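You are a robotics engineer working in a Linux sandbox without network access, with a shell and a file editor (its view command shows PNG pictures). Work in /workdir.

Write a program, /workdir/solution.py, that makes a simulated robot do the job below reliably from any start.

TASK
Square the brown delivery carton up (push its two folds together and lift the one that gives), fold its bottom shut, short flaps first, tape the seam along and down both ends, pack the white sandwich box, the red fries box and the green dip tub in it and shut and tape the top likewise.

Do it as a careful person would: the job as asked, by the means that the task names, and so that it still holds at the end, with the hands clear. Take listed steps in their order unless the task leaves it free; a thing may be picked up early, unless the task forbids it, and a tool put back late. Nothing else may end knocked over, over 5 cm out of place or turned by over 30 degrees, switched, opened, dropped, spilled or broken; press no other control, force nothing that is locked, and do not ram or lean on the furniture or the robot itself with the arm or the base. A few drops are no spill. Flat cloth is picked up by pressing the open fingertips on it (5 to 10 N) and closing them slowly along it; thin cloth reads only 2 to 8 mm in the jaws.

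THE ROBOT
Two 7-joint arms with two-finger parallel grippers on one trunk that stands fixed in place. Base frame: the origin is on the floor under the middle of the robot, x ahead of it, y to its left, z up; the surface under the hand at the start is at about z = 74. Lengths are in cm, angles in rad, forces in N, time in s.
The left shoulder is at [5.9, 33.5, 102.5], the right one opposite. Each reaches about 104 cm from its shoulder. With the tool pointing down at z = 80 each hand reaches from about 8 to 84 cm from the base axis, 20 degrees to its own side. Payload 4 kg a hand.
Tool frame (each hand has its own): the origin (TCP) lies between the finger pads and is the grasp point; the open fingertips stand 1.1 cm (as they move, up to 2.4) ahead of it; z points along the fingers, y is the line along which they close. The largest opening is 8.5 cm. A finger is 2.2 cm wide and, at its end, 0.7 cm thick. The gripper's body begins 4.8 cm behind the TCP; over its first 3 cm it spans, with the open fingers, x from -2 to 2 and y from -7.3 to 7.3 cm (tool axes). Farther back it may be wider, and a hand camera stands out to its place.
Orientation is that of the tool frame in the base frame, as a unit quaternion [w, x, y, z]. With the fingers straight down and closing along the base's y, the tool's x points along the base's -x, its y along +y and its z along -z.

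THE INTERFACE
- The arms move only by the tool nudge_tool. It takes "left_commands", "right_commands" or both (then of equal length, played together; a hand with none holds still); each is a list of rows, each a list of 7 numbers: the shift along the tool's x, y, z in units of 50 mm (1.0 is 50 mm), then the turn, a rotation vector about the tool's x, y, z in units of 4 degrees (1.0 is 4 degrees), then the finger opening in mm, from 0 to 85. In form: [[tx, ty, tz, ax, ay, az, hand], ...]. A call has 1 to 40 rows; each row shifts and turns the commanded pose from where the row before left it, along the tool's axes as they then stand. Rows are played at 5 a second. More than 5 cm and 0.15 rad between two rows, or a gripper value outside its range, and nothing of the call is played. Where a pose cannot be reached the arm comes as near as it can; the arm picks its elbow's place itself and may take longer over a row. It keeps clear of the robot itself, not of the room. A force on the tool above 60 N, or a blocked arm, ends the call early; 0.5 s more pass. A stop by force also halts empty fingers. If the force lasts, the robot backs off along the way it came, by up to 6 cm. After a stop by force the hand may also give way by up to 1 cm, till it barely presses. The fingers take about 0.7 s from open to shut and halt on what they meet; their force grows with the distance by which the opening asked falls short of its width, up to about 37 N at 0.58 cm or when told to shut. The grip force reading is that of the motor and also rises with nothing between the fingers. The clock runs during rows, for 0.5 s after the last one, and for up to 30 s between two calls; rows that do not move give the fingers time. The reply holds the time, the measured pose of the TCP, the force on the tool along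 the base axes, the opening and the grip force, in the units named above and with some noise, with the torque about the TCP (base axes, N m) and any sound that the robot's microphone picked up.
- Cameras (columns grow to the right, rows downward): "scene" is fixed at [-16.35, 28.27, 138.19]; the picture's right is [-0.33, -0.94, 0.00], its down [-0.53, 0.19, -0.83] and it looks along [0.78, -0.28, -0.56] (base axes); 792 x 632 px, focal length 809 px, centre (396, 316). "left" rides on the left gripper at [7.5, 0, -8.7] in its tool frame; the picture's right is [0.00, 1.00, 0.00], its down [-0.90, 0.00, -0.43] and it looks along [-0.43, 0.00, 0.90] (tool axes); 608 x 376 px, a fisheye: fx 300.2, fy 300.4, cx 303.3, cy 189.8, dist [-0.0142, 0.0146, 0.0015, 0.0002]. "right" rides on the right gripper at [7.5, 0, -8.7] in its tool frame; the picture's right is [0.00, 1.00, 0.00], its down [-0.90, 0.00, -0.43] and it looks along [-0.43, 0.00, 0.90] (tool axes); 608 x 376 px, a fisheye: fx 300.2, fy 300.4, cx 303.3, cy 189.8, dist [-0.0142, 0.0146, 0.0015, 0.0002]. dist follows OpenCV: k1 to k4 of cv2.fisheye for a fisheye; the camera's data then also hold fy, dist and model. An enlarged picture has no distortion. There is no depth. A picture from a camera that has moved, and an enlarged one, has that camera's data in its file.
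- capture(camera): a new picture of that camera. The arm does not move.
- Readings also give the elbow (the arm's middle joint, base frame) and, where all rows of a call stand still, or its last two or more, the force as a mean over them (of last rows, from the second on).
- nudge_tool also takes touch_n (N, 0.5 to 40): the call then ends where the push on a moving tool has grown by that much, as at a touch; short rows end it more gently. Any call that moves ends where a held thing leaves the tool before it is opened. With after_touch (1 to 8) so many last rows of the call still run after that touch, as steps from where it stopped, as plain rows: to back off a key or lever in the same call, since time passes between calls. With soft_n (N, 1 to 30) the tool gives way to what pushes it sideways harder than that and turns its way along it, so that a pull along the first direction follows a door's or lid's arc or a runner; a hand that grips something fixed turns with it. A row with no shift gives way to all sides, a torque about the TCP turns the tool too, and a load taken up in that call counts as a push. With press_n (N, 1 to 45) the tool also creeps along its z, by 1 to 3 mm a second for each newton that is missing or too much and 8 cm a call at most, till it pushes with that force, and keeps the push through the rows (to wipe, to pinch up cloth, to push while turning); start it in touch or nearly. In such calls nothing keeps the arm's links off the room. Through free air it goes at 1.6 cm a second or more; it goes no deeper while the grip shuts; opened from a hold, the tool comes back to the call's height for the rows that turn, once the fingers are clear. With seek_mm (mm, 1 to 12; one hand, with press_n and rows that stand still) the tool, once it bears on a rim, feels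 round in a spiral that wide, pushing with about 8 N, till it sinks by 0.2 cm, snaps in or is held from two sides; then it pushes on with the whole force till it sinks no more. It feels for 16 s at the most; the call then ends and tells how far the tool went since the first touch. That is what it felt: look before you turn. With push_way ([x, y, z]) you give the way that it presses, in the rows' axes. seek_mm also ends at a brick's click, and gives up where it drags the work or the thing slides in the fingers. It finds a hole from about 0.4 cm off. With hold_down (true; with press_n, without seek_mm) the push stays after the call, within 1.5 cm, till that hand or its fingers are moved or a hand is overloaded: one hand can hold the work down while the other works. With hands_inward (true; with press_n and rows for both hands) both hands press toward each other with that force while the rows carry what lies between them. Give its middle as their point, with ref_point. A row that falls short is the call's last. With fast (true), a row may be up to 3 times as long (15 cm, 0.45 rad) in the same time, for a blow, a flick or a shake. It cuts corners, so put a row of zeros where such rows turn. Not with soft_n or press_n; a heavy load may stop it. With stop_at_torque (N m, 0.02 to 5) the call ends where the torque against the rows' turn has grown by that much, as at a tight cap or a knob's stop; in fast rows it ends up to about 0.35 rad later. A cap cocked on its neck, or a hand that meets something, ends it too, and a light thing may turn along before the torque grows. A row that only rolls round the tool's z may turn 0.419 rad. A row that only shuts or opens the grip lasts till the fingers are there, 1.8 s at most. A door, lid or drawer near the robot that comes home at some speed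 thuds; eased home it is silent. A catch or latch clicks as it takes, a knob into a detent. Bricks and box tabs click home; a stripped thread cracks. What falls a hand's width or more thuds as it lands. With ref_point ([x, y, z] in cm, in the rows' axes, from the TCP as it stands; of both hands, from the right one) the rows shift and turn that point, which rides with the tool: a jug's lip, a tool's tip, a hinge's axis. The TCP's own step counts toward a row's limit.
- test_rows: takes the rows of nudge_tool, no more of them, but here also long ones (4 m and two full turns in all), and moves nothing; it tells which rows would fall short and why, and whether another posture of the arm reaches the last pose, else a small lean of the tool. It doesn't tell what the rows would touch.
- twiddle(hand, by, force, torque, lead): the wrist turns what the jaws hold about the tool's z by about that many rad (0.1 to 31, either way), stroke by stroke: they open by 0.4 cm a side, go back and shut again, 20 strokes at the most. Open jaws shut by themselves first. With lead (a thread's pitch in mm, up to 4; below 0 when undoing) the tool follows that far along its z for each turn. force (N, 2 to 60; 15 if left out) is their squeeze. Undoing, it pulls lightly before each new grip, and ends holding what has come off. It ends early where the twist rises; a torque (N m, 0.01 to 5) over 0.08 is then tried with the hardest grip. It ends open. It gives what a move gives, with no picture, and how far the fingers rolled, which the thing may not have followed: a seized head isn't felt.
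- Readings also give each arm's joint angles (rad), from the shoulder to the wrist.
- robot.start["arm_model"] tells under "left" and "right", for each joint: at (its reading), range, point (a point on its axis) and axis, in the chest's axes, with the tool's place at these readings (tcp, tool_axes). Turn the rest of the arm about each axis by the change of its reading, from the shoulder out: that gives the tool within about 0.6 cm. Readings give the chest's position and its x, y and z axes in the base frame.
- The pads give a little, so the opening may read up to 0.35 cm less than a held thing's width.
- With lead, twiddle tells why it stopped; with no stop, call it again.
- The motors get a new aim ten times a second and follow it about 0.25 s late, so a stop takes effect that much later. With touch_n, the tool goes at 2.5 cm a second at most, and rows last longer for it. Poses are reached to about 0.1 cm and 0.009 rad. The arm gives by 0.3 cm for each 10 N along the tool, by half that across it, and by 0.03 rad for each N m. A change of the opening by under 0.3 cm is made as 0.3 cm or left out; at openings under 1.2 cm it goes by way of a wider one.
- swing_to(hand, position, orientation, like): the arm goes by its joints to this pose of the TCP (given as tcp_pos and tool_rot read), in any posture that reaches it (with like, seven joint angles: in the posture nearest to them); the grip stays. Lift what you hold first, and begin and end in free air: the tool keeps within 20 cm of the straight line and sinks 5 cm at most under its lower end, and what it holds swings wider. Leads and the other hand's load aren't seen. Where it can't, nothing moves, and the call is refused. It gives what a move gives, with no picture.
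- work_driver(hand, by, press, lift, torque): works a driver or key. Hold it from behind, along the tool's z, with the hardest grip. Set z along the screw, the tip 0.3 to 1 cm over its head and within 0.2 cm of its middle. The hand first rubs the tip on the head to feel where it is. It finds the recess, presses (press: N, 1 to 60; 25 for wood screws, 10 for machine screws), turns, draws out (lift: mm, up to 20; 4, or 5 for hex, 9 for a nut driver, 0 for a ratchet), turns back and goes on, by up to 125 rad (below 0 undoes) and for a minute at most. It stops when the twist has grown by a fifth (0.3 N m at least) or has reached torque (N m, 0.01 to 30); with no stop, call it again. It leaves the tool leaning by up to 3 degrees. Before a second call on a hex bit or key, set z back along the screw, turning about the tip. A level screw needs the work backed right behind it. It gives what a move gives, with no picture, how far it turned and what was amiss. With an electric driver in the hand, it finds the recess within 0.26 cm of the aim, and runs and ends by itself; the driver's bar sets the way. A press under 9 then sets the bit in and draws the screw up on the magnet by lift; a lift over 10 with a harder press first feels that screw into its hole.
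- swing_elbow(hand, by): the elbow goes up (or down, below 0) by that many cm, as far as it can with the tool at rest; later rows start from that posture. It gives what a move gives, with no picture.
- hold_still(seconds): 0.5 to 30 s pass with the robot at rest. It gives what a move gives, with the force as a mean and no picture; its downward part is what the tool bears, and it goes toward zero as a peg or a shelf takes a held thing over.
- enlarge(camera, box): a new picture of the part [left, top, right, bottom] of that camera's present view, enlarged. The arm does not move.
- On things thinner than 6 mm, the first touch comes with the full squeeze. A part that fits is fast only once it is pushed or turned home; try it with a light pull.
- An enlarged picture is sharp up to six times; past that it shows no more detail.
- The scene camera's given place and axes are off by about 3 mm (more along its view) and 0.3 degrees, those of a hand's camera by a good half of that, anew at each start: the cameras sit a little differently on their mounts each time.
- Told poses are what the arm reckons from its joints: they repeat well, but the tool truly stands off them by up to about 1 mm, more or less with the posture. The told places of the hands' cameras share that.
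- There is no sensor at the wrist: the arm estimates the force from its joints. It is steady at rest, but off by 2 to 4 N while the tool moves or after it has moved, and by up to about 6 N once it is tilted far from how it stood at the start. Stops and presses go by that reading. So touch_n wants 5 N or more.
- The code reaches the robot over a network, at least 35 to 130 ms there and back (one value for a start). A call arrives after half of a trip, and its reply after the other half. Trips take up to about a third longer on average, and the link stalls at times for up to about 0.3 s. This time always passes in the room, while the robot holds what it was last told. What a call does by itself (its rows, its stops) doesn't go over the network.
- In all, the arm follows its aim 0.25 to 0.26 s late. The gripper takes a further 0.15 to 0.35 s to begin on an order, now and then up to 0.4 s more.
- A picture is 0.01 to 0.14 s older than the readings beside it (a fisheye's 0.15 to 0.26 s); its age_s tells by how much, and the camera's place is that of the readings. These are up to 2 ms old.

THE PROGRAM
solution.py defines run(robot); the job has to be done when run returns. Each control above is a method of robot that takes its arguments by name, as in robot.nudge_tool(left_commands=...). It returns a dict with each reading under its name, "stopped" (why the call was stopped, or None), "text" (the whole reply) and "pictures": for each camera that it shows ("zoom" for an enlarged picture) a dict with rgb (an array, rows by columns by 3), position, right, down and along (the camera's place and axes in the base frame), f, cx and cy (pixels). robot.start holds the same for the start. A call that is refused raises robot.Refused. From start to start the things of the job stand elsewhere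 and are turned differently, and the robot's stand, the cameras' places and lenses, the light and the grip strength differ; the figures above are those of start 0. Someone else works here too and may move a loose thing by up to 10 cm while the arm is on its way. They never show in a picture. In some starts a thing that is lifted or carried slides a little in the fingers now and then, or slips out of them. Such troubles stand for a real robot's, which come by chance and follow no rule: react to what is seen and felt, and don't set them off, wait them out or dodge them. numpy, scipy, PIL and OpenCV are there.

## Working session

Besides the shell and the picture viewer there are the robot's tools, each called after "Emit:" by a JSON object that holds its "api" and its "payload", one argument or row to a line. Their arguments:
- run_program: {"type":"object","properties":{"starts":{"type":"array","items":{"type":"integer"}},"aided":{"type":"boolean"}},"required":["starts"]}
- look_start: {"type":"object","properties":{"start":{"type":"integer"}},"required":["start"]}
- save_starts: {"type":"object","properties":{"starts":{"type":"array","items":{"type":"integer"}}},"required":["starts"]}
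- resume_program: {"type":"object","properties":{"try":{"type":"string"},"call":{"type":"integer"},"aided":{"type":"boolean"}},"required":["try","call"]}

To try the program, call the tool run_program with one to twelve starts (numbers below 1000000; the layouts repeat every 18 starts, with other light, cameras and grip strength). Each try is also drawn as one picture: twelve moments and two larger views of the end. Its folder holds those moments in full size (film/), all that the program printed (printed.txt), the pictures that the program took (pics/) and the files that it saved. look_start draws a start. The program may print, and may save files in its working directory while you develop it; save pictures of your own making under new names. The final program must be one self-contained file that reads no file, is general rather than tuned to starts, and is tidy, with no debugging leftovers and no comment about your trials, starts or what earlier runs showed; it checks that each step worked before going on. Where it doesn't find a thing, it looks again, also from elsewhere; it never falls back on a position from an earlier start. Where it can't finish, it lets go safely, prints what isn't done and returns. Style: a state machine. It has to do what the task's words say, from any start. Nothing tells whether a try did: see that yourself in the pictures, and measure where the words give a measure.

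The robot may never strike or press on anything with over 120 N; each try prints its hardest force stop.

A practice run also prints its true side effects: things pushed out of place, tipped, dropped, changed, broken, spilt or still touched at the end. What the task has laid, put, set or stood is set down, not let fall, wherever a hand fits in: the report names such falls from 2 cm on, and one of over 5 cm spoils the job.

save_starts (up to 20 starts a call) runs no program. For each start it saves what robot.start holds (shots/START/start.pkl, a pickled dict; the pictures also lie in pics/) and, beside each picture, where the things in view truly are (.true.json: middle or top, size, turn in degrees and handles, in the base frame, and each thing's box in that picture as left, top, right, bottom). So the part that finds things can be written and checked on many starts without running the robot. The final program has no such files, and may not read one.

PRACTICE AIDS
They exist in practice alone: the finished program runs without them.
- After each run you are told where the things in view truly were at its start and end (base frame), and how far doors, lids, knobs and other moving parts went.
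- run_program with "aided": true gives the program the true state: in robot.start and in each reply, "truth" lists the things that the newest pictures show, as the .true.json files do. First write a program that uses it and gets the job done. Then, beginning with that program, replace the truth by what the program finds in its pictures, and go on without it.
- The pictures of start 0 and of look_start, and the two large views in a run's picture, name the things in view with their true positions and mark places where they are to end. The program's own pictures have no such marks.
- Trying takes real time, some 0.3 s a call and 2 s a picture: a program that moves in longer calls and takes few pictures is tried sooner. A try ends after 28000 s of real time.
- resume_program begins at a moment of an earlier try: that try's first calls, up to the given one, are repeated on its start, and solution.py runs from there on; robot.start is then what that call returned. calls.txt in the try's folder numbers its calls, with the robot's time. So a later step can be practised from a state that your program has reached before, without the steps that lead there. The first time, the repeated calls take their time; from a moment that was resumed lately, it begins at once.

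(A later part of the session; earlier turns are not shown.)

```bash
cd /workdir && cat src/50_job.py
```

```text
# --------------------------------------------------------------------------------------------- job

class Job:
    """The state machine. Each state does one step, checks it and returns the next state."""

    ATTEMPTS = 4

    def __init__(self, robot):
        self.robot = robot
        self.arms = Arms(robot)
        self.eyes = Eyes(robot, self.arms)
        self.box, self.shape = None, Shape(LYING, shear=FLAT)
        self.bench = self.work = self.gun = self.gun_home = self.held = None
        self.food, self.taped = {}, set()
        self.setbacks = Counter()

    def run(self):
        state = self.survey
        while state:
            try:
                state = state()
            except (Trouble, self.robot.Refused) as trouble:
                print(f'{state.__name__}: {trouble}')
                state = self.recover(state)

    def recover(self, state):
        """Get clear of everything; then try the step again, or give up."""
        step = state.__name__, self.shape.turns, len(self.food)
        self.setbacks[step] += 1
        try:
            self.back_off()
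        except (Trouble, self.robot.Refused) as trouble:
            print(f'back_off: {trouble}')
        if state == self.give_up:
            return None
        if self.setbacks[step] >= self.ATTEMPTS:
            return self.give_up
        if state in (self.tape, self.return_gun) and not self.arms.carrying['right']:
            return self.fetch_gun
        return state

    # ------------------------------------------------------------------------------------- helpers

    @property
    def deck(self):
        return MIDDLE[self.shape.turns] + 5.3

    @property
    def tries(self):
        return sum(count for (_, turns, _), count in self.setbacks.items() if turns == self.shape.turns)

    def lead(self, box=None, **order):
        """Arms.move with the ways given in the carton's axes."""
        for hand in set(HANDS) & set(order):
            way = [order[hand]] if isinstance(order[hand], Pose) else order[hand]
            order[hand] = [(box or self.box) @ pose for pose in way]
        return self.arms.move(**order)

    def rise(self, *hands, height):
        """Lift hands that are lower to that height over the table."""
        aims = {hand: self.arms.aim[hand] for hand in hands}
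        self.arms.move(**{hand: [within_reach(hand, aim.moved(share * excess(TABLE + height - aim.p[2]) * Z), REACH - 1)
                                 for share in (0.5, 1)] for hand, aim in aims.items()})

    def back_off(self):
        arms = self.arms
        arms.settle(*HANDS)
        for hand in HANDS:
            if not arms.carrying[hand]:
                arms.set_fingers(hand, min(85, 10 * arms.width(hand) + 10))
                arms.shift(step=1, **{hand: -2.5 * arms.aim[hand].R[:, 2] + Z})
        self.rise('left', height=self.deck + 14)
        self.rise('right', height=self.deck + (28 if arms.carrying['right'] == GUN else 14))

    def close_in(self, name, place, find, hover, near=2.0):
        """Hover by a thing and look, till it is seen where the hands wait for it."""
        for attempt in range(6):
            self.arms.travel(**hover(place))
            seen = find(place) or self.look_around(name, place, find, list(hover(place)))
            distance, angle = place.gap(seen)
            if distance < near and angle < 4 * near and not self.eyes.strayed:
                return seen
            place = seen
        raise Trouble(f'the {name} does not stay in one place')

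    def look_around(self, name, place, find, hands):
        """Look for a thing again from higher up and from other sides."""
        self.rise(*hands, height=self.deck + 14)
        for offset in (vec(-8, 0, 0), vec(-4, 9, 0), vec(-4, -9, 0)):
            self.arms.travel(**{hand: overlooking(hand, place.p + offset, len(hands)) for hand in hands})
            seen = find(place)
            if seen:
                self.eyes.strayed = True
                return seen
        raise Trouble(f'the {name} is not to be seen')

    def find_carton(self, near=2.0, **hovers):
        """Go to poses given in the carton's axes and see where it stands."""
        self.box = self.close_in('carton', self.box, lambda guess: self.eyes.carton(guess, self.shape),
                                 lambda box: {hand: within_reach(hand, box @ pose, REACH) for hand, pose in hovers.items()},
                                 near)

    def watch(self, *shapes):
        """Look at the carton from both ends; take on the likeliest of the shapes and tell if it is the first."""
        self.arms.travel(**{hand: within_reach(hand, self.box @ watching(SIDE[hand], self.deck)) for hand in HANDS})
        self.shape = self.eyes.likeliest(self.box, shapes)
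        return self.shape == shapes[0]

    # ------------------------------------------------------------------------- finding and squaring

    def survey(self):
        found = self.eyes.survey()
        for place in (vec(55, 15, 0), vec(62, -15, 0), vec(70, -35, 0), None):
            missing = [name for name in (CARTON, GUN, *SIZE) if name not in found]
            if not missing:
                break
            if place is None:
                raise Trouble('not found: ' + ', '.join(missing))
            self.arms.travel(**{hand: overlooking(hand, place, 2) for hand in HANDS})
            found = {**found, **self.eyes.survey()}
        self.box, self.gun = found.pop(CARTON), found.pop(GUN)
        self.food = {name: found[name] for name in SIZE}
        self.bench = Bench(self.box, self.eyes.table_edge(self.box), self.food)
        return self.square

    def square(self):
        """Push the folds together, lift the right one, and work the creases till the walls stay square."""
        arms = self.arms
        lean, tilt = fold_posture(self.box)
        self.shape = self.eyes.likeliest(self.box, [Shape(LYING, shear) for shear in (FLAT, 15, 30, 45, 60, 75, 90)])
        start = self.shape.shear
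        shift = self.bench.squaring_shift() * excess(1 - start / 60)

        def folds(angle, gap=0.0):
            c, s = cos_sin(angle)
            slid = shift * np.clip((angle - 25) / 65, 0, 1)
            push = np.interp(angle, [FLAT, 15, 30, 50, 90], [0.6, 1.2, 0.9, 0.3, 0])
            return (at_fold(-1, slid - 11.8 - gap, np.interp(angle, [FLAT, 40, 90], [0.42, 0.45, 0.9]),
                            np.interp(angle, [FLAT, 15, 40, 90], [12, 14, 16, 32])),
                    at_fold(1, slid + 12 + 17 * c - push + 1.3 * gap, 0.32 + 17 * s,
                            np.interp(angle, [15, 90], [lean, 24]), np.interp(angle, [30, 90], [tilt, 30])))

        left, right = folds(start, 1.5)
        self.find_carton(left=left.moved(10 * Z), right=right.moved(10 * Z))
        self.lead(step=2, hold=1, left=[left.moved(2.5 * Z), left], right=[right.moved(2.5 * Z), right])
        left, right = folds(start)
        self.lead(step=0.3, left=left, right=right)
        for angles in ((15, 20), (25, 30), (35, 40), (45, 50), range(55, 91, 5)):
            way = [folds(angle) for angle in angles if angle > start]
            if way:
                self.lead(step=0.7, left=[pair[0] for pair in way], right=[pair[1] for pair in way])
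                if arms.squeeze(self.box) > 32:
                    raise Trouble('the folds do not give')
        self.box = self.box.moved(shift * self.box.R[:, 0])

        def left_wall(angle):
            c, s = cos_sin(angle)
            return at_fold(-1, -12 + 4 * c - 0.4 * s, 0.4 + 4 * s + 0.4 * c, np.interp(angle, [90, 135], [45, 70]))

        def right_wall(angle):
            c, s = cos_sin(angle)
            return at_fold(1, 12 + 14 * c + 0.4 * s, 0.4 + 14 * s - 0.4 * c, np.interp(angle, [90, 135], [28, 18]), 30)

        self.lead(step=0.6, right=[at_fold(1, 13.5, z, 28, 30) for z in (17, 14.4)])
        angles = range(90, 136, 5)
        self.lead(step=0.8, left=[left_wall(a) for a in angles], right=[right_wall(a) for a in angles])
        arms.wait(10)
        self.lead(step=1, right=[right_wall(angle) for angle in range(130, 79, -10)])
        self.lead(step=1.5, left=[left_wall(135).moved(-4 * X), left_wall(110).moved(vec(-6, 0, 12))],
                  right=[right_wall(80).moved(2 * X), right_wall(80).moved(vec(4, 0, 4))])
        if not self.watch(*(Shape(LYING, shear) for shear in (90, 60, 30, FLAT))):
            raise Trouble('the carton does not stay square')
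        self.work = self.bench.work_place(BOTTOM_UP, self.food)
        return self.turn

    # ------------------------------------------------------------------------------------- turning

    def turn(self):
        """Give the carton a quarter turn away from the robot, on its way to the work place."""
        turns = self.shape.turns
        self.carry(self.box.toward(self.work, 0.5) if turns == BOTTOM_UP else self.work, 90)
        if not self.watch(Shape(turns + 1), self.shape):
            raise Trouble('the carton has not turned')
        return {BOTTOM_UP: self.fold_short, ON_ITS_SIDE: self.turn, UPRIGHT: self.pack}[turns + 1]

    def carry(self, goal, angle):
        """Take the carton between both hands and set it down at the goal, turned by 0 or 90 degrees."""
        turns = self.shape.turns
        heights = MIDDLE[turns], MIDDLE[turns + angle // 90]
        offset = {ON_ITS_SIDE: -2 * Y, UPRIGHT: 2 * Z}.get(turns, 0 * Z)
        tilts = [pivot_tilt(box, height) for box, height in zip((self.box, goal), heights)]

        def hands(share, lift, gap):
            c, s = cos_sin(share * angle)
            middle = (heights[0] * c + heights[1] * s + lift) * Z + rot(X, -share * angle) @ offset
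            box = self.box.toward(goal, share)
            return (box @ turner(middle, 15 + angle * (0.5 - share), gap),
                    box @ pivot(middle, tilts[0] + share * (tilts[1] - tilts[0]), gap))

        def go(way, **order):
            self.arms.move(left=[pair[0] for pair in way], right=[pair[1] for pair in way], **order)

        left, right = (self.box.inverse() @ pose for pose in hands(0, 6, 5))
        self.find_carton(left=left, right=right)
        go([hands(0, 0, 2)], step=2)
        go([hands(0, 0, -0.5)], step=0.4, hold=3)
        if self.arms.spread(self.box) < 0.2:
            go([hands(0, 0, 4)], step=1)
            raise Trouble('the hands do not feel the carton')
        go([hands(share, 1.2 if angle else 2, -0.5) for share in np.linspace(0, 1, 13)], step=1, turn=4)
        go([hands(1, 0.1, -0.5)], step=0.3, hold=2)
        go([hands(1, 0.1, 1)], step=0.4)
        go([hands(1, 0.1, 4), hands(1, 6, 5)], step=2)
        self.box = goal

    def misplaced(self):
        distance, angle = self.box.gap(self.work)
        return distance > 4 or angle > 12

    def put_right(self):
        """Carry the carton back to the work place if it has left it."""
        if self.misplaced():
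            self.watch(self.shape)
            self.carry(self.work, 0)
            self.watch(self.shape)

    # ------------------------------------------------------------------------------------- folding

    def fold_short(self):
        """Press both short flaps in past level, so that they stay nearly flat."""
        deck, deepest = self.deck, 130 if self.shape.turns == BOTTOM_UP else 120

        def flaps(angles, lift=0.0):
            return {hand: [at_short_flap(SIDE[hand], deck, angle).moved(lift * Z) for angle in angles] for hand in HANDS}

        hovers = {hand: watching(SIDE[hand], deck) for hand in HANDS}
        self.find_carton(**hovers)
        if self.misplaced():
            self.put_right()
            self.find_carton(**hovers)
        self.lead(step=2, **flaps([-20]))
        self.lead(step=1, **flaps(range(-10, deepest + 1, 10)))
        self.arms.wait(10)
        self.lead(step=1.2, **flaps(range(deepest - 10, 49, -10)))
        self.lead(step=2, **flaps([20, -20], 2))
        if not self.watch(self.shape._replace(short=77), self.shape._replace(short=20)):
            raise Trouble('the short flaps do not stay down')
        return self.fold_long

    def fold_long(self):
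        """Crease the long flaps over the short ones, which the right hand holds down for the first."""
        arms, deck = self.arms, self.deck
        self.put_right()
        self.lead(left=watching(-1, deck).moved(vec(-3, 0, 3)), right=watching(1, deck).moved(7 * Z))
        for side, name in ((-1, 'near'), (1, 'far')):
            rest = getattr(self.shape, name)
            if rest > 30:
                continue

            def flap(angles, grip=0, back=0.0):
                return [at_long_flap(side, deck, angle, grip, back) for angle in angles]

            holder = on_short_flaps(deck, 12) if side < 0 else watching(1, deck)
            self.find_carton(left=flap([rest], 40, 7)[0], right=holder)
            self.lead(step=2, left=flap([rest], 40, 7) + flap([rest], 40))
            arms.set_fingers('left', 0)
            if not 0.1 < arms.width('left') < 0.9:
                raise Trouble(f'the fingers missed the {name} flap')
            if side < 0:
                self.lead(step=1.5, hold=2, right=[on_short_flaps(deck, height) for height in (12, 3, -1.5)])
            self.lead(left=flap(range(rest + 5, 46, 5)))
            if side < 0:
                self.lead(step=2, right=[holder, holder.moved(12 * X)])
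            self.lead(left=flap(range(50, 76, 5)))
            arms.wait(8)
            self.lead(left=flap(range(70, 39, -5)))
            arms.set_fingers('left', 30)
            self.lead(left=flap([40], 40, 7))
            self.shape = self.shape._replace(**{name: 38})
        creased = self.shape
        self.shape = self.eyes.likeliest(self.box, [creased, creased._replace(near=5), creased._replace(far=5)])
        if self.shape != creased:
            raise Trouble('a long flap has sprung back')
        return self.fetch_gun

    # -------------------------------------------------------------------------------------- taping

    def fetch_gun(self):
        arms = self.arms

        def hover(gun):
            return {'right': within_reach('right', (gun @ gun_grip(gun_skew(gun))).moved(7 * Z).opened(55), REACH)}

        self.rise('right', height=self.deck + 8)
        over = hover(self.gun)['right']
        arms.travel(right=within_reach('right', over.moved(excess(arms.aim['right'].p[2] - over.p[2]) * Z)))
        self.gun = self.close_in(GUN, self.gun, self.eyes.gun, hover)
        self.gun_home = self.gun_home or self.gun
        grip = self.gun @ gun_grip(gun_skew(self.gun))
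        arms.move(step=2, hold=1, right=[grip.moved(4 * Z), grip])
        arms.set_fingers('right', 0)
        if abs(arms.width('right') - 2.2) > 0.25:
            arms.set_fingers('right', 55)
            raise Trouble('the fingers missed the handle')
        arms.carrying['right'] = GUN
        self.held = gun_grip()
        arms.shift(step=0.7, right=2 * Z)
        return self.return_gun if self.shape.turns in self.taped else self.tape

    def tape(self):
        """Roll the tape up the right end, along the seam and down the left end, and cut it."""
        arms, deck = self.arms, self.deck

        def roller(*way):
            return [taping(x, deck + z, lean) @ self.held for x, z, lean in way]

        self.swing_gun(self.box @ roller((24, 3, -10))[0])
        self.find_carton(left=on_long_flaps(deck, 12), right=roller((24, 3, -10))[0])
        self.lead(step=2, left=[on_long_flaps(deck, 12), on_long_flaps(deck, 7)])
        self.lead(step=1, left=on_long_flaps(deck, 0))
        self.lead(step=0.4, hold=3, left=on_long_flaps(deck, -2.2))
        self.lead(step=1.5, right=roller((19, -5.5, -20), (15, -5.5, -20)))
        for wall in (12.5, 12.1, 11.7):
            self.lead(step=0.4, hold=3, right=roller((wall, -5.5, -20)))
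            self.lead(step=0.5, hold=2, right=roller((wall, -3, -20)))
            if 'rip' in arms.heard:
                break
            self.lead(step=1, right=roller((15, -3, -20), (15, -5.5, -20)))
        else:
            raise Trouble('the tape does not stick')
        corner = [(wall - 0.2 + 0.6 * c, 0.6 * s, -20 + 15 * s) for c, s in map(cos_sin, (20, 40, 60, 90))]
        self.lead(step=0.5, right=roller((wall, 0, -20), *corner))
        self.lead(step=0.8, hold=2, right=roller((7, 0.6, -5), (2, 0.6, -10)))
        self.lead(step=0.7, left=on_long_flaps(deck, 2))
        self.lead(left=[on_long_flaps(deck, 3).moved(-3 * X).opened(0), beside_seam(deck, 3)])
        self.lead(step=0.5, hold=3, left=[beside_seam(deck, 0), beside_seam(deck, -1.5)])
        corner = [(-12.4 - 0.3 * s, 0.6 * c, 30 + a * 0.31) for a in (30, 60, 90) for c, s in [cos_sin(a)]]
        self.lead(step=0.8, right=roller((0, 0.6, 0), (-12.4, 0.6, 30)))
        self.lead(step=0.5, hold=2, right=roller(*corner, (-12.7, -5.5, 58)))
        for lean in (48, 41, 36, 31):
            self.lead(turn=2, hold=2, right=roller((-12.7, -5.5, lean)))
            if 'snap' in arms.heard:
                break
        self.lead(step=0.7, right=roller((-16.5, -5.5, lean)))
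        self.lead(right=roller((-17, 4, 24), (20, 5, 0)))
        self.lead(step=1, left=beside_seam(deck, 4))
        self.shape = Shape(self.shape.turns, short=90, near=90, far=90)
        self.lead(left=beside_seam(deck, 8).moved(-10 * X))
        self.taped.add(self.shape.turns)
        return self.return_gun

    def swing_gun(self, goal):
        """Carry the gun between its lying and its upright posture, turning it well right of the carton."""
        arms = self.arms
        place = self.box.point(vec(34, -4, 37))
        start = arms.aim['right']
        if start.gap(goal)[1] > 60:
            self.rise('right', height=14)
            arms.travel(right=within_reach('right', start._replace(p=place)))
            arms.travel(right=within_reach('right', goal._replace(p=place)))
        arms.travel(right=goal)

    def return_gun(self):
        arms = self.arms
        grip = gun_rest(self.gun_home) @ self.held
        self.swing_gun(within_reach('right', grip.moved(10 * Z), REACH))
        arms.move(step=1.5, right=grip.moved(2 * Z))
        arms.move(step=0.4, hold=2, right=grip)
        arms.carrying['right'] = None
        arms.set_fingers('right', 50)
        arms.shift(step=1.5, right=7 * Z)
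        self.gun = self.eyes.gun(grip @ self.held.inverse())
        if not self.gun:
            self.gun = self.gun_home
            raise Trouble('the tape gun is not lying in its place')
        self.rise('right', height=self.deck + 10)
        if self.shape.turns == UPRIGHT:
            return self.finish
        far = any(not choose_grip('right', name, place, self.box, True) for name, place in self.food.items())
        self.work = self.bench.work_place(UPRIGHT, self.food, far)
        self.watch(self.shape)
        return self.turn

    # ------------------------------------------------------------------------------------- packing

    def pack(self):
        """Put the next piece of food in; the left hand passes on what the right cannot reach."""
        arms, name = self.arms, next(iter(self.food))
        if not arms.carrying['right']:
            self.put_right()
            if arms.carrying['left'] or not choose_grip('right', name, self.food[name], self.box, True):
                self.pass_on(name)
            self.park('left')
            self.pick('right', name)
        lowered, final = STOWAGE[name]

        def stowed(x, height):
            return Pose(vec(x, 0, FLOOR + height), rot(Z, 0 if name == TUB else 90)) @ self.held

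        self.find_carton(right=stowed(lowered, 21))
        self.lead(step=1.5, right=[stowed(lowered, 21), stowed(lowered, 1)])
        self.lead(step=0.4, hold=2, right=[stowed(lowered, 0.4), stowed(final, 0.4), stowed(final, 0)])
        self.release('right')
        self.lead(step=2, right=stowed(final, 21).opened(None))
        if not self.eyes.inside(name, self.box):
            raise Trouble(f'the {name} is not in the carton')
        del self.food[name]
        return self.pack if self.food else self.fold_short

    def park(self, hand):
        self.rise(hand, height=self.deck + 16)
        self.arms.travel(**{hand: parked(hand)})

    def pass_on(self, name):
        arms = self.arms
        if not arms.carrying['left']:
            self.rise('right', height=self.deck + 16)
            arms.travel(right=within_reach('right', self.box @ watching(1, self.deck + 8)))
            self.pick('left', name, 8)
        spot = self.bench.spot(self.box)
        turns = range(0, 360, 15) if name == TUB else (0, 180)
        spot = min((spot @ Pose(0 * X, rot(Z, turn)) for turn in turns),
                   key=lambda place: awkwardness('left', place @ self.held, self.box))
        tool = spot @ self.held
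        arms.travel(left=tool.moved(8 * Z))
        arms.move(step=1.5, left=tool.moved(1 * Z))
        arms.move(step=0.3, hold=2, left=tool)
        self.release('left')
        arms.shift(step=2, left=8 * Z)
        self.food[name] = spot

    def pick(self, hand, name, lift=22):
        arms = self.arms

        def grip(place):
            choice = choose_grip(hand, name, place, self.box, hand == 'right')
            if not choice:
                self.food[name] = place
                raise Trouble(f'the {hand} hand does not reach the {name}')
            return choice

        def hover(place, height=8):
            turned, held = grip(place)
            return {hand: within_reach(hand, (turned @ held).moved(height * Z).opened(78), REACH)}

        self.rise(hand, height=self.deck + 14)
        arms.travel(**hover(self.food[name], 20))
        self.food[name] = self.close_in(name, self.food[name], lambda guess: self.eyes.food(name, guess), hover)
        turned, self.held = grip(self.food[name])
        tool = turned @ self.held
        arms.travel(**{hand: tool.moved(5 * Z)})
        arms.move(step=1.5, hold=1, **{hand: tool})
        width = SIZE[name][1] / np.hypot(self.held.R[1, 1], 0)
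        arms.set_fingers(hand, 10 * width - 5)
        if arms.reading[hand + '_finger_force'] < 8:
            arms.set_fingers(hand, 78)
            raise Trouble(f'the fingers missed the {name}')
        arms.carrying[hand] = name
        arms.shift(step=0.7, **{hand: 2 * Z})
        self.rise(hand, height=tool.p[2] - TABLE + lift)

    def release(self, hand):
        self.arms.carrying[hand] = None
        self.arms.set_fingers(hand, 10 * self.arms.width(hand) + 8)

    # -------------------------------------------------------------------------------------- ending

    def finish(self):
        self.watch(self.shape)
        for hand in HANDS:
            self.park(hand)
        print('The carton is packed and taped.')

    def give_up(self):
        """Set down what the hands hold and tell what is left to do."""
        steps = {'squaring the carton': self.work, 'taping its bottom': BOTTOM_UP in self.taped,
                 'packing it': self.bench and not self.food, 'taping its top': UPRIGHT in self.taped}
        print('Not done: ' + (', '.join(step for step, done in steps.items() if not done) or 'tidying up'))


def run(robot):
    Job(robot).run()
```

```bash
cd /workdir && cat dev/hook.py build.sh lg.sh vt.sh dev/v0.py dev/v1.py; sed -n 150,288p dev/lib.py
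```

```text
# ======================================================================================== dev hook
import json, pickle, sys, time, traceback
np.set_printoptions(precision=2, suppress=True, linewidth=200)
LOGF = open('log.txt', 'w')
def log(*a):
    print(*a, file=LOGF); LOGF.flush()
_print = print
def f3(v, n=1): return '(' + ' '.join(f'{x:.{n}f}' for x in v) + ')'
TN = {SANDWICH: 'white sandwich box', FRIES: 'red fries box', TUB: 'green dip tub', GUN: 'red tape gun'}

class Tap:
    """wraps the robot: logs each call, keeps the truth"""
    def __init__(s, robot):
        s.r = robot; s.start = robot.start; s.Refused = robot.Refused; s.truth = {}; s.n = 0; s.job = None; s.fresh = set()
        s.take(robot.start); s.last = robot.start
    def take(s, r):
        if 'left_tcp_pos' in r: s.fresh = set()
        for t in r.get('truth', []) or []:
            k = t['name'].replace('brown delivery carton', 'C'); s.truth[k] = t; s.fresh.add(k)
        if 'left_tcp_pos' in r: s.last = r
    def where(s):
        f = sys._getframe(2); out = []
        while f:
            if isinstance(f.f_locals.get('self'), Job) and f.f_code.co_name not in ('lead', 'go', 'run', '<lambda>'):
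                out.append(f'{f.f_code.co_name}:{f.f_lineno - JOB0}')
            f = f.f_back
        return '<'.join(out[:2])
    def brief(s):
        o = ''
        for k, t in s.truth.items():
            if 'now' in t and abs(t['now']) > 1.5 and 'back wall' not in k and 'right wall' not in k:
                if 'bottom' in k and s.job and s.job.shape.turns > 1 and abs(t['now'] - 90) < 2: continue
                o += f" {''.join(w[0] if w != 'back' else 'K' for w in k.split()[1:])}={t['now']:.0f}"
        tb = true_box(s)
        if tb and s.job and s.job.box:
            o += f" d{f3(s.job.box.local(tb.p)[:2])} {wrap(tb.yaw - s.job.box.yaw):.0f} t{s.truth['C'].get('tilt')}"
        if s.job:
            for h, thing in s.job.arms.carrying.items():
                if thing and TN[thing] in s.fresh:
                    w, x, y, z = s.last[h + '_tool_rot']; P = Pose(np.array(s.last[h + '_tcp_pos']), Rotation.from_quat([x, y, z, w]).as_matrix())
                    o += f" in{f3(P.local(np.array(s.truth[TN[thing]]['centre'])))}"
        return o
    def __getattr__(s, name):
        def call(**kw):
            s.n += 1
            try: r = getattr(s.r, name)(**kw)
            except s.Refused as e:
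                log(f'[{s.n}] {s.where()} REFUSED {name} {e}'); s.n -= 1; raise
            s.take(r)
            if name in ('capture', 'enlarge', 'test_rows'): return r
            o = f"[{s.n}] {r['time_s']:.0f}s {s.where()}" + ('' if name == 'nudge_tool' else ' ' + name)
            B = s.job.box if s.job and s.job.box else Pose(vec(0, 0, 0), np.eye(3))
            for h in HANDS:
                if h + '_commands' in kw or kw.get('hand') == h:
                    p = np.array(r[h + '_tcp_pos']); aim = s.job.arms.aim[h]
                    o += f" |{h[0]} p{f3(B.local(p))} e{f3((p - aim.p) @ B.R)} F{f3(np.array(r[h + '_ft_force']) @ B.R, 0)}"
                    if r[h + '_width'] > .05: o += f" w{r[h + '_width']:.2f}/{r[h + '_finger_force']:.0f}"
                    if 'travel' in [f.name for f in traceback.extract_stack()]: o += ' q' + f3(r[h + '_joint angles'])
            if r.get('stopped'): o += ' STOP ' + str(r['stopped'])[:150]
            extra = [l[:150] for l in r['text'].split('\n') if not l.startswith(('time_s', 'left_', 'right_', 'chest', 'left joints', 'right joints', 'stop'))]
            b = s.brief()
            log(o + (' ' + str(extra) if extra else '') + (' =>' + b if b != getattr(s, 'lastb', None) else '')); s.lastb = b
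            return r
        return call

def true_box(tap):
    t = tap.truth
    if 'C' not in t: return None
    c = t['C']
    if 'C left wall' in t and 'C right wall' in t and t['C left wall']['now'] > 70 and c['tilt'] > 20:
        l, r = np.array(t['C left wall']['centre']), np.array(t['C right wall']['centre'])
        yaw = heading(r - l); 
        if c['tilt'] > 80 and c['tilt'] < 100 and abs(wrap(c['yaw'] - yaw, 180)) < 8: yaw += wrap(c['yaw'] - yaw, 180)
        return Pose.on_table(*((l + r) / 2)[:2], yaw)
    return Pose.on_table(*c['centre'][:2], c['yaw'])
def true_shape(tap):
    t = tap.truth; c = t['C']
    lw = t['C left wall']['now'] if 'C left wall' in t else 2
    z = c['centre'][2] - TABLE
    turns = LYING if z < 2.5 else UPRIGHT if z < 8 else BOTTOM_UP if z < 15.5 else ON_ITS_SIDE
    end = 'bottom' if turns == BOTTOM_UP else 'top'
    g = lambda n: t.get(f'C {n} {end} flap', {}).get('now', 0)
    near, far = ('front', 'back') if turns == BOTTOM_UP else ('back', 'front')
    return Shape(turns, lw, min(g('left'), g('right')), g(near), g(far))
def true_thing(tap, name):
    t = tap.truth.get(TN[name])
    if not t: return None
    if name == GUN:
        return Pose.on_table(*t['centre'][:2], t['yaw'], GUN_HEIGHT) @ Pose(vec(3.65, .9, 0), np.eye(3))
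    return Pose.on_table(*t['centre'][:2], t['yaw'], t['foot_top_z'][0] - TABLE)

RECORDS = []
def record(eyes, kind, pics, **kw):
    tap = eyes.robot; out = {}
    for cam, p in pics.items():
        out[cam] = {k: v for k, v in p.items() if k != 'rgb'}
        out[cam]['png'] = cv2.imencode('.png', np.ascontiguousarray(p['rgb']), [cv2.IMWRITE_PNG_COMPRESSION, 1])[1]
    plain = lambda v: ('Pose', v.p, v.R) if isinstance(v, Pose) else ('Shape', *v) if isinstance(v, Shape) else [plain(x) for x in v] if isinstance(v, (list, tuple)) else v
    rec = dict(kind=kind, n=tap.n, where=tap.where(), pics=out, truth=dict(tap.truth), fresh=set(tap.fresh), carrying=dict(eyes.arms.carrying),
               reading={k: v for k, v in tap.last.items() if k not in ('pictures', 'truth')}, **{k: plain(v) for k, v in kw.items()})
    pickle.dump(rec, open(f'look_{tap.n:04d}_{kind}.pkl', 'wb'))

RealEyes = Eyes
_best_fit = best_fit; AG = []
def best_fit(*a):
    r = _best_fit(*a); AG.append(r[1]); return r
class CamTap:
    def __init__(s, tap): s.tap = tap; s.pics = {}
    def capture(s, camera):
        r = s.tap.capture(camera=camera); s.pics[camera] = r['pictures'][camera]; return r
    def __getattr__(s, n): return getattr(s.tap, n)
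class TruthEyes(RealEyes):
    """real vision, checked against the truth; with STUB the truth is used"""
    def __init__(s, robot, arms):
        RealEyes.__init__(s, CamTap(robot), arms)
    def both(s, kind, real, truth, period=360, **kw):
        AG.clear(); t0 = time.process_time()
        try: seen = real()
        except Exception:
            if not STUB: raise
            log(traceback.format_exc()); seen = None
        record(s, kind, {c: s.robot.pics[c] for c in s.views}, **kw)
        t = truth() if s.robot.truth else None
        o = f'   see {kind} {kw.get("name", "")}'
        if isinstance(seen, Pose): o += f' {f3(seen.p[:2])} {seen.yaw:.0f}' + (f' err{f3(t.local(seen.p)[:2])} {wrap(seen.yaw - t.yaw, period):.1f}' if t else '')
        else: o += f' {tuple(seen) if isinstance(seen, Shape) else seen}' + (' WRONG ' + str(t) if t and seen != t else '')
        log(o, f3(AG[-1], 2) if AG else '', f'{time.process_time() - t0:.1f}s')
        return t if STUB and t else seen
    def survey(s):
        out = RealEyes.survey(s); record(s, 'survey', s.robot.pics)
        log('   survey', {k: (f3(v.p[:2]), round(v.yaw)) for k, v in out.items()})
        if STUB:
            out.update({n: true_thing(s.robot, n) for n in SIZE}); out[CARTON] = true_box(s.robot)
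            out.setdefault(GUN, Pose.on_table(95, -25, 45, 3))
        return out
    def carton(s, guess, shape):
        return s.both('carton', lambda: RealEyes.carton(s, guess, shape), lambda: true_box(s.robot), guess=guess, shape=shape)
    def likeliest(s, box, shapes):
        def truth():
            t = true_shape(s.robot)
            return min(shapes, key=lambda x: 1000 * abs(x.turns - t.turns) + sum(abs(a - b) for a, b in zip(x[1:], t[1:])))
        return s.both('likeliest', lambda: RealEyes.likeliest(s, box, shapes), truth, guess=box, shapes=list(shapes))
    def gun(s, guess):
        return s.both('gun', lambda: RealEyes.gun(s, guess), lambda: true_thing(s.robot, GUN) if TN[GUN] in s.robot.fresh else None, guess=guess)
    def food(s, name, guess):
        def truth():
            g = true_thing(s.robot, name)
            return g._replace(R=guess.R) if name == TUB else g @ Pose(0 * X, rot(Z, 180)) if abs(wrap(g.yaw - guess.yaw)) > 90 else g
        return s.both('food', lambda: RealEyes.food(s, name, guess), truth, 180, guess=guess, name=name)
    def inside(s, name, box):
        s.look(); r = s.both('inside', lambda: RealEyes.inside(s, name, box), lambda: True, guess=box, name=name)
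        for n in SIZE:
            t = s.robot.truth.get(TN[n])
            if t: log('   inside', n, f3(true_box(s.robot).local(np.array(t['centre']))), f"{wrap(t['yaw'] - box.yaw, 180):.0f}", t['tilt'], TN[n] in s.robot.fresh)
        return r

JOB0 = Job.__init__.__code__.co_firstlineno - 8
def run(robot):
    global print, Eyes
    tap = Tap(robot)
    def print(*a, **k):
        _print(*a, **k)
        if not k: log('!!', *a)
    Eyes = TruthEyes
    if 'left_tcp_pos' not in robot.start: tap.start = tap.hold_still(seconds=0.5)
    job = Job(tap); tap.job = job
    try:
        if RESUME: resume(job, tap)
        else: job.run()
    except Exception:
        log(traceback.format_exc()); raise
#!/bin/bash
# build.sh            -> final solution.py
# build.sh stub|log [extra.py] -> with dev hook
cd /workdir
python3 - "$@" <<'P'
import sys,glob,json
a=sys.argv[1:]
parts=[open(f).read().rstrip('\n') for f in sorted(glob.glob('src/*.py'))]
s='\n\n\n'.join(parts)+'\n'
if a:
    L=json.load(open('dev/layouts.json')); E=json.load(open('dev/edges.json'))
    edges=[[*L[k]['brown delivery carton']['centre'][:2],*E[k]] for k in E]
    s+=f"STUB={a[0]=='stub'}\nRESUME=False\nEDGES={edges}\n"+open('dev/hook.py').read()
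    for f in a[1:]: s+=open(f).read()
open('solution.py','w').write(s); compile(s,'solution.py','exec'); print(len(s.splitlines()),'lines')
P
#!/bin/bash
# lg.sh run_startN [from to] : compact log
sed -e 's/ q([^)]*)//g' -e 's/ e([-]*0\.[01] [-]*0\.[01] [-]*0\.[01])//g' -e 's/ w8.5[0-9]\/0//g' -e 's/close_in:[0-9]*<//' -e "s/hand out of reach, approached as far as the arm can/OOR/" -e 's/(1 is at the shoulder)//' runs/$1/log.txt | sed -n "${2:-1},${3:-\$}p" | cut -c1-${W:-250}
#!/bin/bash
cd /workdir; n=$1; shift; cat src/10_geometry.py src/20_arms.py src/3*.py src/40_poses.py dev/v0.py dev/$n.py > tmp/t_$n.py; python3 tmp/t_$n.py "$@"
import pickle,json,time,sys,glob
from PIL import Image
np.set_printoptions(precision=2,suppress=True,linewidth=200)
L=json.load(open('dev/layouts.json'))
TN = {SANDWICH: 'white sandwich box', FRIES: 'red fries box', TUB: 'green dip tub', GUN: 'red tape gun', CARTON:'brown delivery carton'}
class R: pass
def arms_of(reading,carrying=None):
    r=R(); r.start=reading; a=Arms(r)
    if carrying: a.carrying=carrying
    return a
def overlay(v,colour,items=(),raw=False):
    im=v.rgb.copy()
    if not raw:
        m=v.maps[colour]; im[m>.5]=(im[m>.5]*.5+np.array([255,0,255])*.5).astype(np.uint8); z=np.abs(m)<.01; im[z]=(im[z]*.6+np.array([0,0,255])*.4).astype(np.uint8)
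    for model,pose,col in items:
        for solids in model.values():
            cv2.drawContours(im,cv2.findContours(v.outline(solids,pose),cv2.RETR_LIST,cv2.CHAIN_APPROX_NONE)[0],-1,col,1)
    return im
def sheet(ims,cols,w,name='tmp/m.png',labels=None):
    h=int(w*.66); W=np.zeros((h*((len(ims)+cols-1)//cols),w*cols,3),np.uint8)
    for k,im in enumerate(ims):
        s=min(w/im.shape[1],h/im.shape[0]); im=cv2.resize(im,None,fx=s,fy=s,interpolation=cv2.INTER_AREA)[:h,:w]
        if labels: cv2.putText(im,str(labels[k]),(3,16),0,.55,(255,255,0),1)
        W[h*(k//cols):h*(k//cols)+im.shape[0],w*(k%cols):w*(k%cols)+im.shape[1]]=im
    Image.fromarray(W).save(name)
def start_views(s):
    st=pickle.load(open(f'shots/{s}/start.pkl','rb')); a=arms_of(st)
    return [View(st['pictures'][c],a) for c in ('scene','left','right')]

class Rb:
    def __init__(s,st): s.start=st
    def capture(s,camera): return s.start
ims=[];guns={};E=json.load(open('dev/edges.json'))
_bf=best_fit; AG=[]
def best_fit(*a):
    r=_bf(*a); AG.append(r[1]); return r
for s in map(int,sys.argv[1:] or range(18)):
    t0=time.time(); rb=Rb(pickle.load(open(f'shots/{s}/start.pkl','rb'))); e=Eyes(rb,Arms(rb)); AG.clear(); f=e.survey(); o=f'{s:2d}'; items=[]
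    for name,ag in zip((CARTON,GUN,FRIES,TUB,SANDWICH),AG):
        pose=f.get(name); t=L[str(s)].get(TN[name])
        if not pose: o+=f' |{name[0]} NONE'
        elif name==GUN: o+=f' |gun {pose.p[:2].round(1)} {pose.yaw:.0f}'; guns[s]=[*pose.p[:2],pose.yaw]
        elif t: d=Pose.on_table(*t['centre'][:2],t['yaw']).local(pose.p); o+=f" |{name[0]} {d[0]:.1f} {d[1]:.1f} {wrap(pose.yaw-t['yaw'],180)*(name!=TUB):.0f}"
        if pose: items.append((MODELS.get(name) or carton_model(Shape(0,FLAT)),pose,(0,255,0)))
        o+=f' ({ag[0]:.2f} {ag[1]:.2f} {ag[2]:.0f})'
    ed=e.table_edge(f[CARTON]); o+=f' edge {ed.yaw-E[str(s)][0]:.0f} {ed.p@ed.R[:,1]-E[str(s)][1]:.1f}'
    print(o,f'{time.time()-t0:.0f}s',flush=True)
    ims+=[overlay(v,'print',items) for v in e.look()]
sheet(ims[:9],3,660)
json.dump(guns,open('tmp/guns.json','w'))
            if np.linalg.norm(e) < 1e-3: break
            J = np.vstack([np.cross(A, p0 - P).T / 30, A.T])
            free = np.ones(7)
            for _ in range(2):
                Jf = J * free
                dq = Jf.T @ np.linalg.solve(Jf @ Jf.T + 2e-3 * np.eye(6), e)
                hit = ((q <= s.lim[:, 0] + margin) & (dq < 0)) | ((q >= s.lim[:, 1] - margin) & (dq > 0))
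                if not hit.any(): break
                free[hit] = 0
            q = np.clip(q + dq * min(1, .4 / np.abs(dq).max()), s.lim[:, 0] + margin, s.lim[:, 1] - margin)
        return q, np.linalg.norm(e)
def postures(kin, h, p, R, n=24, seed=0):
    rng = np.random.default_rng(seed); out = []
    for i in range(n):
        q0 = np.array([rng.uniform(-1.2, 1.2), rng.uniform(.3, 1.3), rng.uniform(-1.5, 1.5), rng.uniform(.8, 2), rng.uniform(-1.5, 1.5), rng.uniform(-1.5, 1.5), rng.uniform(-2.5, 2.5)])
        q, e = kin.ik(p, R, q0)
        if e < 3e-3:
            P = kin.fk(q)[2]
            room = np.minimum(q - kin.lim[:, 0], kin.lim[:, 1] - q)
            out.append((np.minimum(room, .7).sum() + .02 * min(P[3][2] - 74, 55), q, P[3]))
    return sorted(out, key=lambda o: -o[0])

def project(pic, P):
    d = np.asarray(P, float) - pic['position']
    x, y, z = d @ pic['right'], d @ pic['down'], d @ pic['along']
    if pic.get('model') == 'fisheye':
        r = np.hypot(x, y) + 1e-9; t = np.arctan2(r, z); k = pic['dist']; t2 = t * t
        s = t * (1 + t2 * (k[0] + t2 * (k[1] + t2 * (k[2] + t2 * k[3])))) / r
        px = np.stack([pic['cx'] + pic['f'] * x * s, pic['cy'] + pic['fy'] * y * s], -1)
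        px[t > 1.1] = -1e4
        return px
    z = np.where(z > 1e-3, z, 1e-3)
    return np.stack([pic['cx'] + pic['f'] * x / z, pic['cy'] + pic['f'] * y / z], -1)
def ray(pic, px):
    px = np.asarray(px, float)
    x = (px[..., 0] - pic['cx']) / pic['f']; y = (px[..., 1] - pic['cy']) / pic.get('fy', pic['f'])
    z = np.ones_like(x)
    if pic.get('model') == 'fisheye':
        r = np.hypot(x, y) + 1e-9; t = r.copy(); k = pic['dist']
        for _ in range(8):
            t2 = t * t; t = r / (1 + t2 * (k[0] + t2 * (k[1] + t2 * (k[2] + t2 * k[3]))))
        x, y, z = x * np.sin(t) / r, y * np.sin(t) / r, np.cos(t)
    d = x[..., None] * pic['right'] + y[..., None] * pic['down'] + z[..., None] * pic['along']
    return d / np.linalg.norm(d, axis=-1, keepdims=True)
def hit(pic, px, z):
    d = ray(pic, px); return pic['position'] + d * ((z - pic['position'][2]) / d[..., 2])[..., None]
def rectify(pic, o, a, b, ra, rb, res):
    """picture of the plane o + s a + t b; columns along a, rows along b"""
    s, t = np.meshgrid(np.arange(ra[0], ra[1], res), np.arange(rb[0], rb[1], res))
    px = project(pic, o + s[..., None] * a + t[..., None] * b).astype(np.float32)
    return cv2.remap(np.ascontiguousarray(pic['rgb']), px[..., 0], px[..., 1], cv2.INTER_LINEAR)

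def kins():
    import pickle
    st = pickle.load(open('/workdir/shots/0/start.pkl', 'rb'))
    return {h: Kin(st, h) for h in ('left', 'right')}
KIN = kins()
def follow(kin, q, poses):
    """track poses from q with a pull toward the joints' middles; returns worst error, least room, last q"""
    worst = 0; room = 9
    mid = np.array([0, .7, 0, 1.4, 0, 0, 0])
    for p, R in poses:
        for _ in range(2):
            span = (kin.lim[:, 1] - kin.lim[:, 0]) / 2
            x = (q - kin.lim.mean(1)) / span
            q, e = kin.ik(p, R, q - .15 * x ** 5 * span, iters=12)
        worst = max(worst, e); room = min(room, np.minimum(q - kin.lim[:, 0], kin.lim[:, 1] - q).min())
    return worst, room, q
def dense(way, step=4., turn=10.):
    out = [way[0][:2]]
    for w in way[1:]:
        p0, R0 = out[-1]; rv = rotvec(R0.T @ w[1])
        k = int(max(1, np.ceil(np.linalg.norm(w[0] - p0) / step), np.ceil(np.degrees(np.linalg.norm(rv)) / turn)))
        out += [(p0 + (w[0] - p0) * j / k, R0 @ Rot.from_rotvec(rv * j / k).as_matrix()) for j in range(1, k + 1)]
    return out
def best_posture(h, way, near=None, n=16):
    kin = KIN[h]; way = dense(way); best = None
    for sc, q, el in postures(kin, h, *way[0], n=n):
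        if q[1] < 0 or el[2] < 100: continue
        e, room, q1 = follow(kin, q, way)
        side = el[1] * (1 if h == 'left' else -1)
        score = min(room, .45) - 20 * e + .002 * min(side, 45) - (0 if near is None else .02 * np.abs(q - near).sum())
        if best is None or score > best[0]: best = (score, q, e, room, q1)
    return best
def tip_pose(R, corner, push, L=2.3, half=(1.1, .7)):
    """TCP such that the closed fingertips' lowest leading corner lies at corner"""
    cs = np.array([R @ [sx * half[0], sy * half[1], L] for sx in (1, -1) for sy in (1, -1)])
    c = cs[np.argmax(cs @ (push - .05 * UP))]
    return corner - c
def heading(deg): return np.array([np.cos(np.radians(deg)), np.sin(np.radians(deg)), 0.])
def cs(deg): return np.cos(np.radians(deg)), np.sin(np.radians(deg))
GRIP = np.array([-9.5, -2.8, 0]); ROLLER = np.array([10.5, -6, 0])
def gun_tool(tilt): c, s = cs(tilt); return frame([s, 0, -c], x=[-c, 0, -s])
def gun_pose(p, d, lean, tilt=45):
    zg = np.cross(UP, d); G = rot(zg, lean) @ np.column_stack([-UP, -d, zg])
    return (p + G @ (GRIP - ROLLER), G @ gun_tool(tilt))
def squeeze_pose(c, u, side, beta, mid, phi, half=12.4, ahead=1.87):
    """side -1: left wall, +1: right wall; the box has turned by phi about u from the middle of its quarter turn"""
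    n = -side * u; m = rot(u, mid + phi) @ -UP; cb, sb = cs(beta)
    z = cb * n + sb * m; x = sb * n - cb * m
    R = frame(z, x=x if beta < 45 else -x)
    return (c + side * half * u - ahead * z - 1.1 * (sb * n - cb * m), R)
def go(b, h, way):
    s = best_posture(h, way, np.array(b.last[h + '_joint angles'])); log('plan', h, s and np.array(s[2:4]))
    b.swing(h, *way[0][:2], like=s[1])
def touch_pose(R, point, push, L=2.3, half=(1.1, .7)):
    """TCP such that the closed fingertips' leading corner or edge lies at point"""
    k = R.T @ push
    return (point - R @ [half[0] * np.clip(k[0] * 8, -1, 1), half[1] * np.clip(k[1] * 8, -1, 1), L], R, 0)
def boxpose(b):
    t = b.truth; l, r = np.array(t['C left wall']['centre']), np.array(t['C right wall']['centre'])
    return (l + r) / 2, np.degrees(np.arctan2(*(r - l)[1::-1]))
def setframe(b):
    c, yaw = boxpose(b); u = heading(yaw); v = np.cross(UP, u)
    b.org = np.array([c[0], c[1], c[2] + 5.3]); b.basis = np.column_stack([u, v, UP]); log('frame', b.org, yaw)
    return b.org.copy(), u, v
def fits(b, h, way):
    p, R = b.cmd[h]; rows = []
    for w in dense([b.cmd[h]] + list(way), 60, 60)[1:][:40]:
        rows.append([float(x) for x in (*(R.T @ (w[0] - p) / 5), *(rotvec(R.T @ w[1]) / np.radians(4)), b.grip[h])]); p, R = w[:2]
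    r = b.r.test_rows(**{h + '_commands': rows}); b.n += 1
    bad = r.get(h + ' hand would fall short'); log('test', h, str(bad)[:200])
    return not bad
def chain(b, h, q1, n=2):
    q0 = np.array(b.last[h + '_joint angles'])
    for k in range(1, n + 1):
        q = q0 + (q1 - q0) * k / n; p, R = KIN[h].fk(q)[:2]; log('via', p); b.swing(h, p, R, like=q)

def glide(b, h, way, **kw):
    """straight to way[0], turning the way that the joints would"""
    kin = KIN[h]; q0 = np.array(b.last[h + '_joint angles']); best = None
    for q7 in (-2.5, 0, 2.5):
        q, e = kin.ik(*way[0][:2], np.r_[q0[0], .8, np.clip(q0[2], -1.2, 0) , 1.4, .4, .9, q7])
        if e > 3e-3 or q[5] < 0: continue
        e, room, _ = follow(kin, q, dense(way))
        if best is None or room - 20 * e > best[0]: best = (room - 20 * e, q)
    q1 = best[1]; log('glide', best)
    p0, R0 = b.cmd[h]; path = [(p0 + (way[0][0] - p0) * f, kin.fk(q0 + (q1 - q0) * f)[1]) for f in (.25, .5, .75)] + [way[0]]
    fits(b, h, path + list(way[1:])); b.move(**{h: path}, step=4, **kw); log('   q', b.last[h + '_joint angles'])
```

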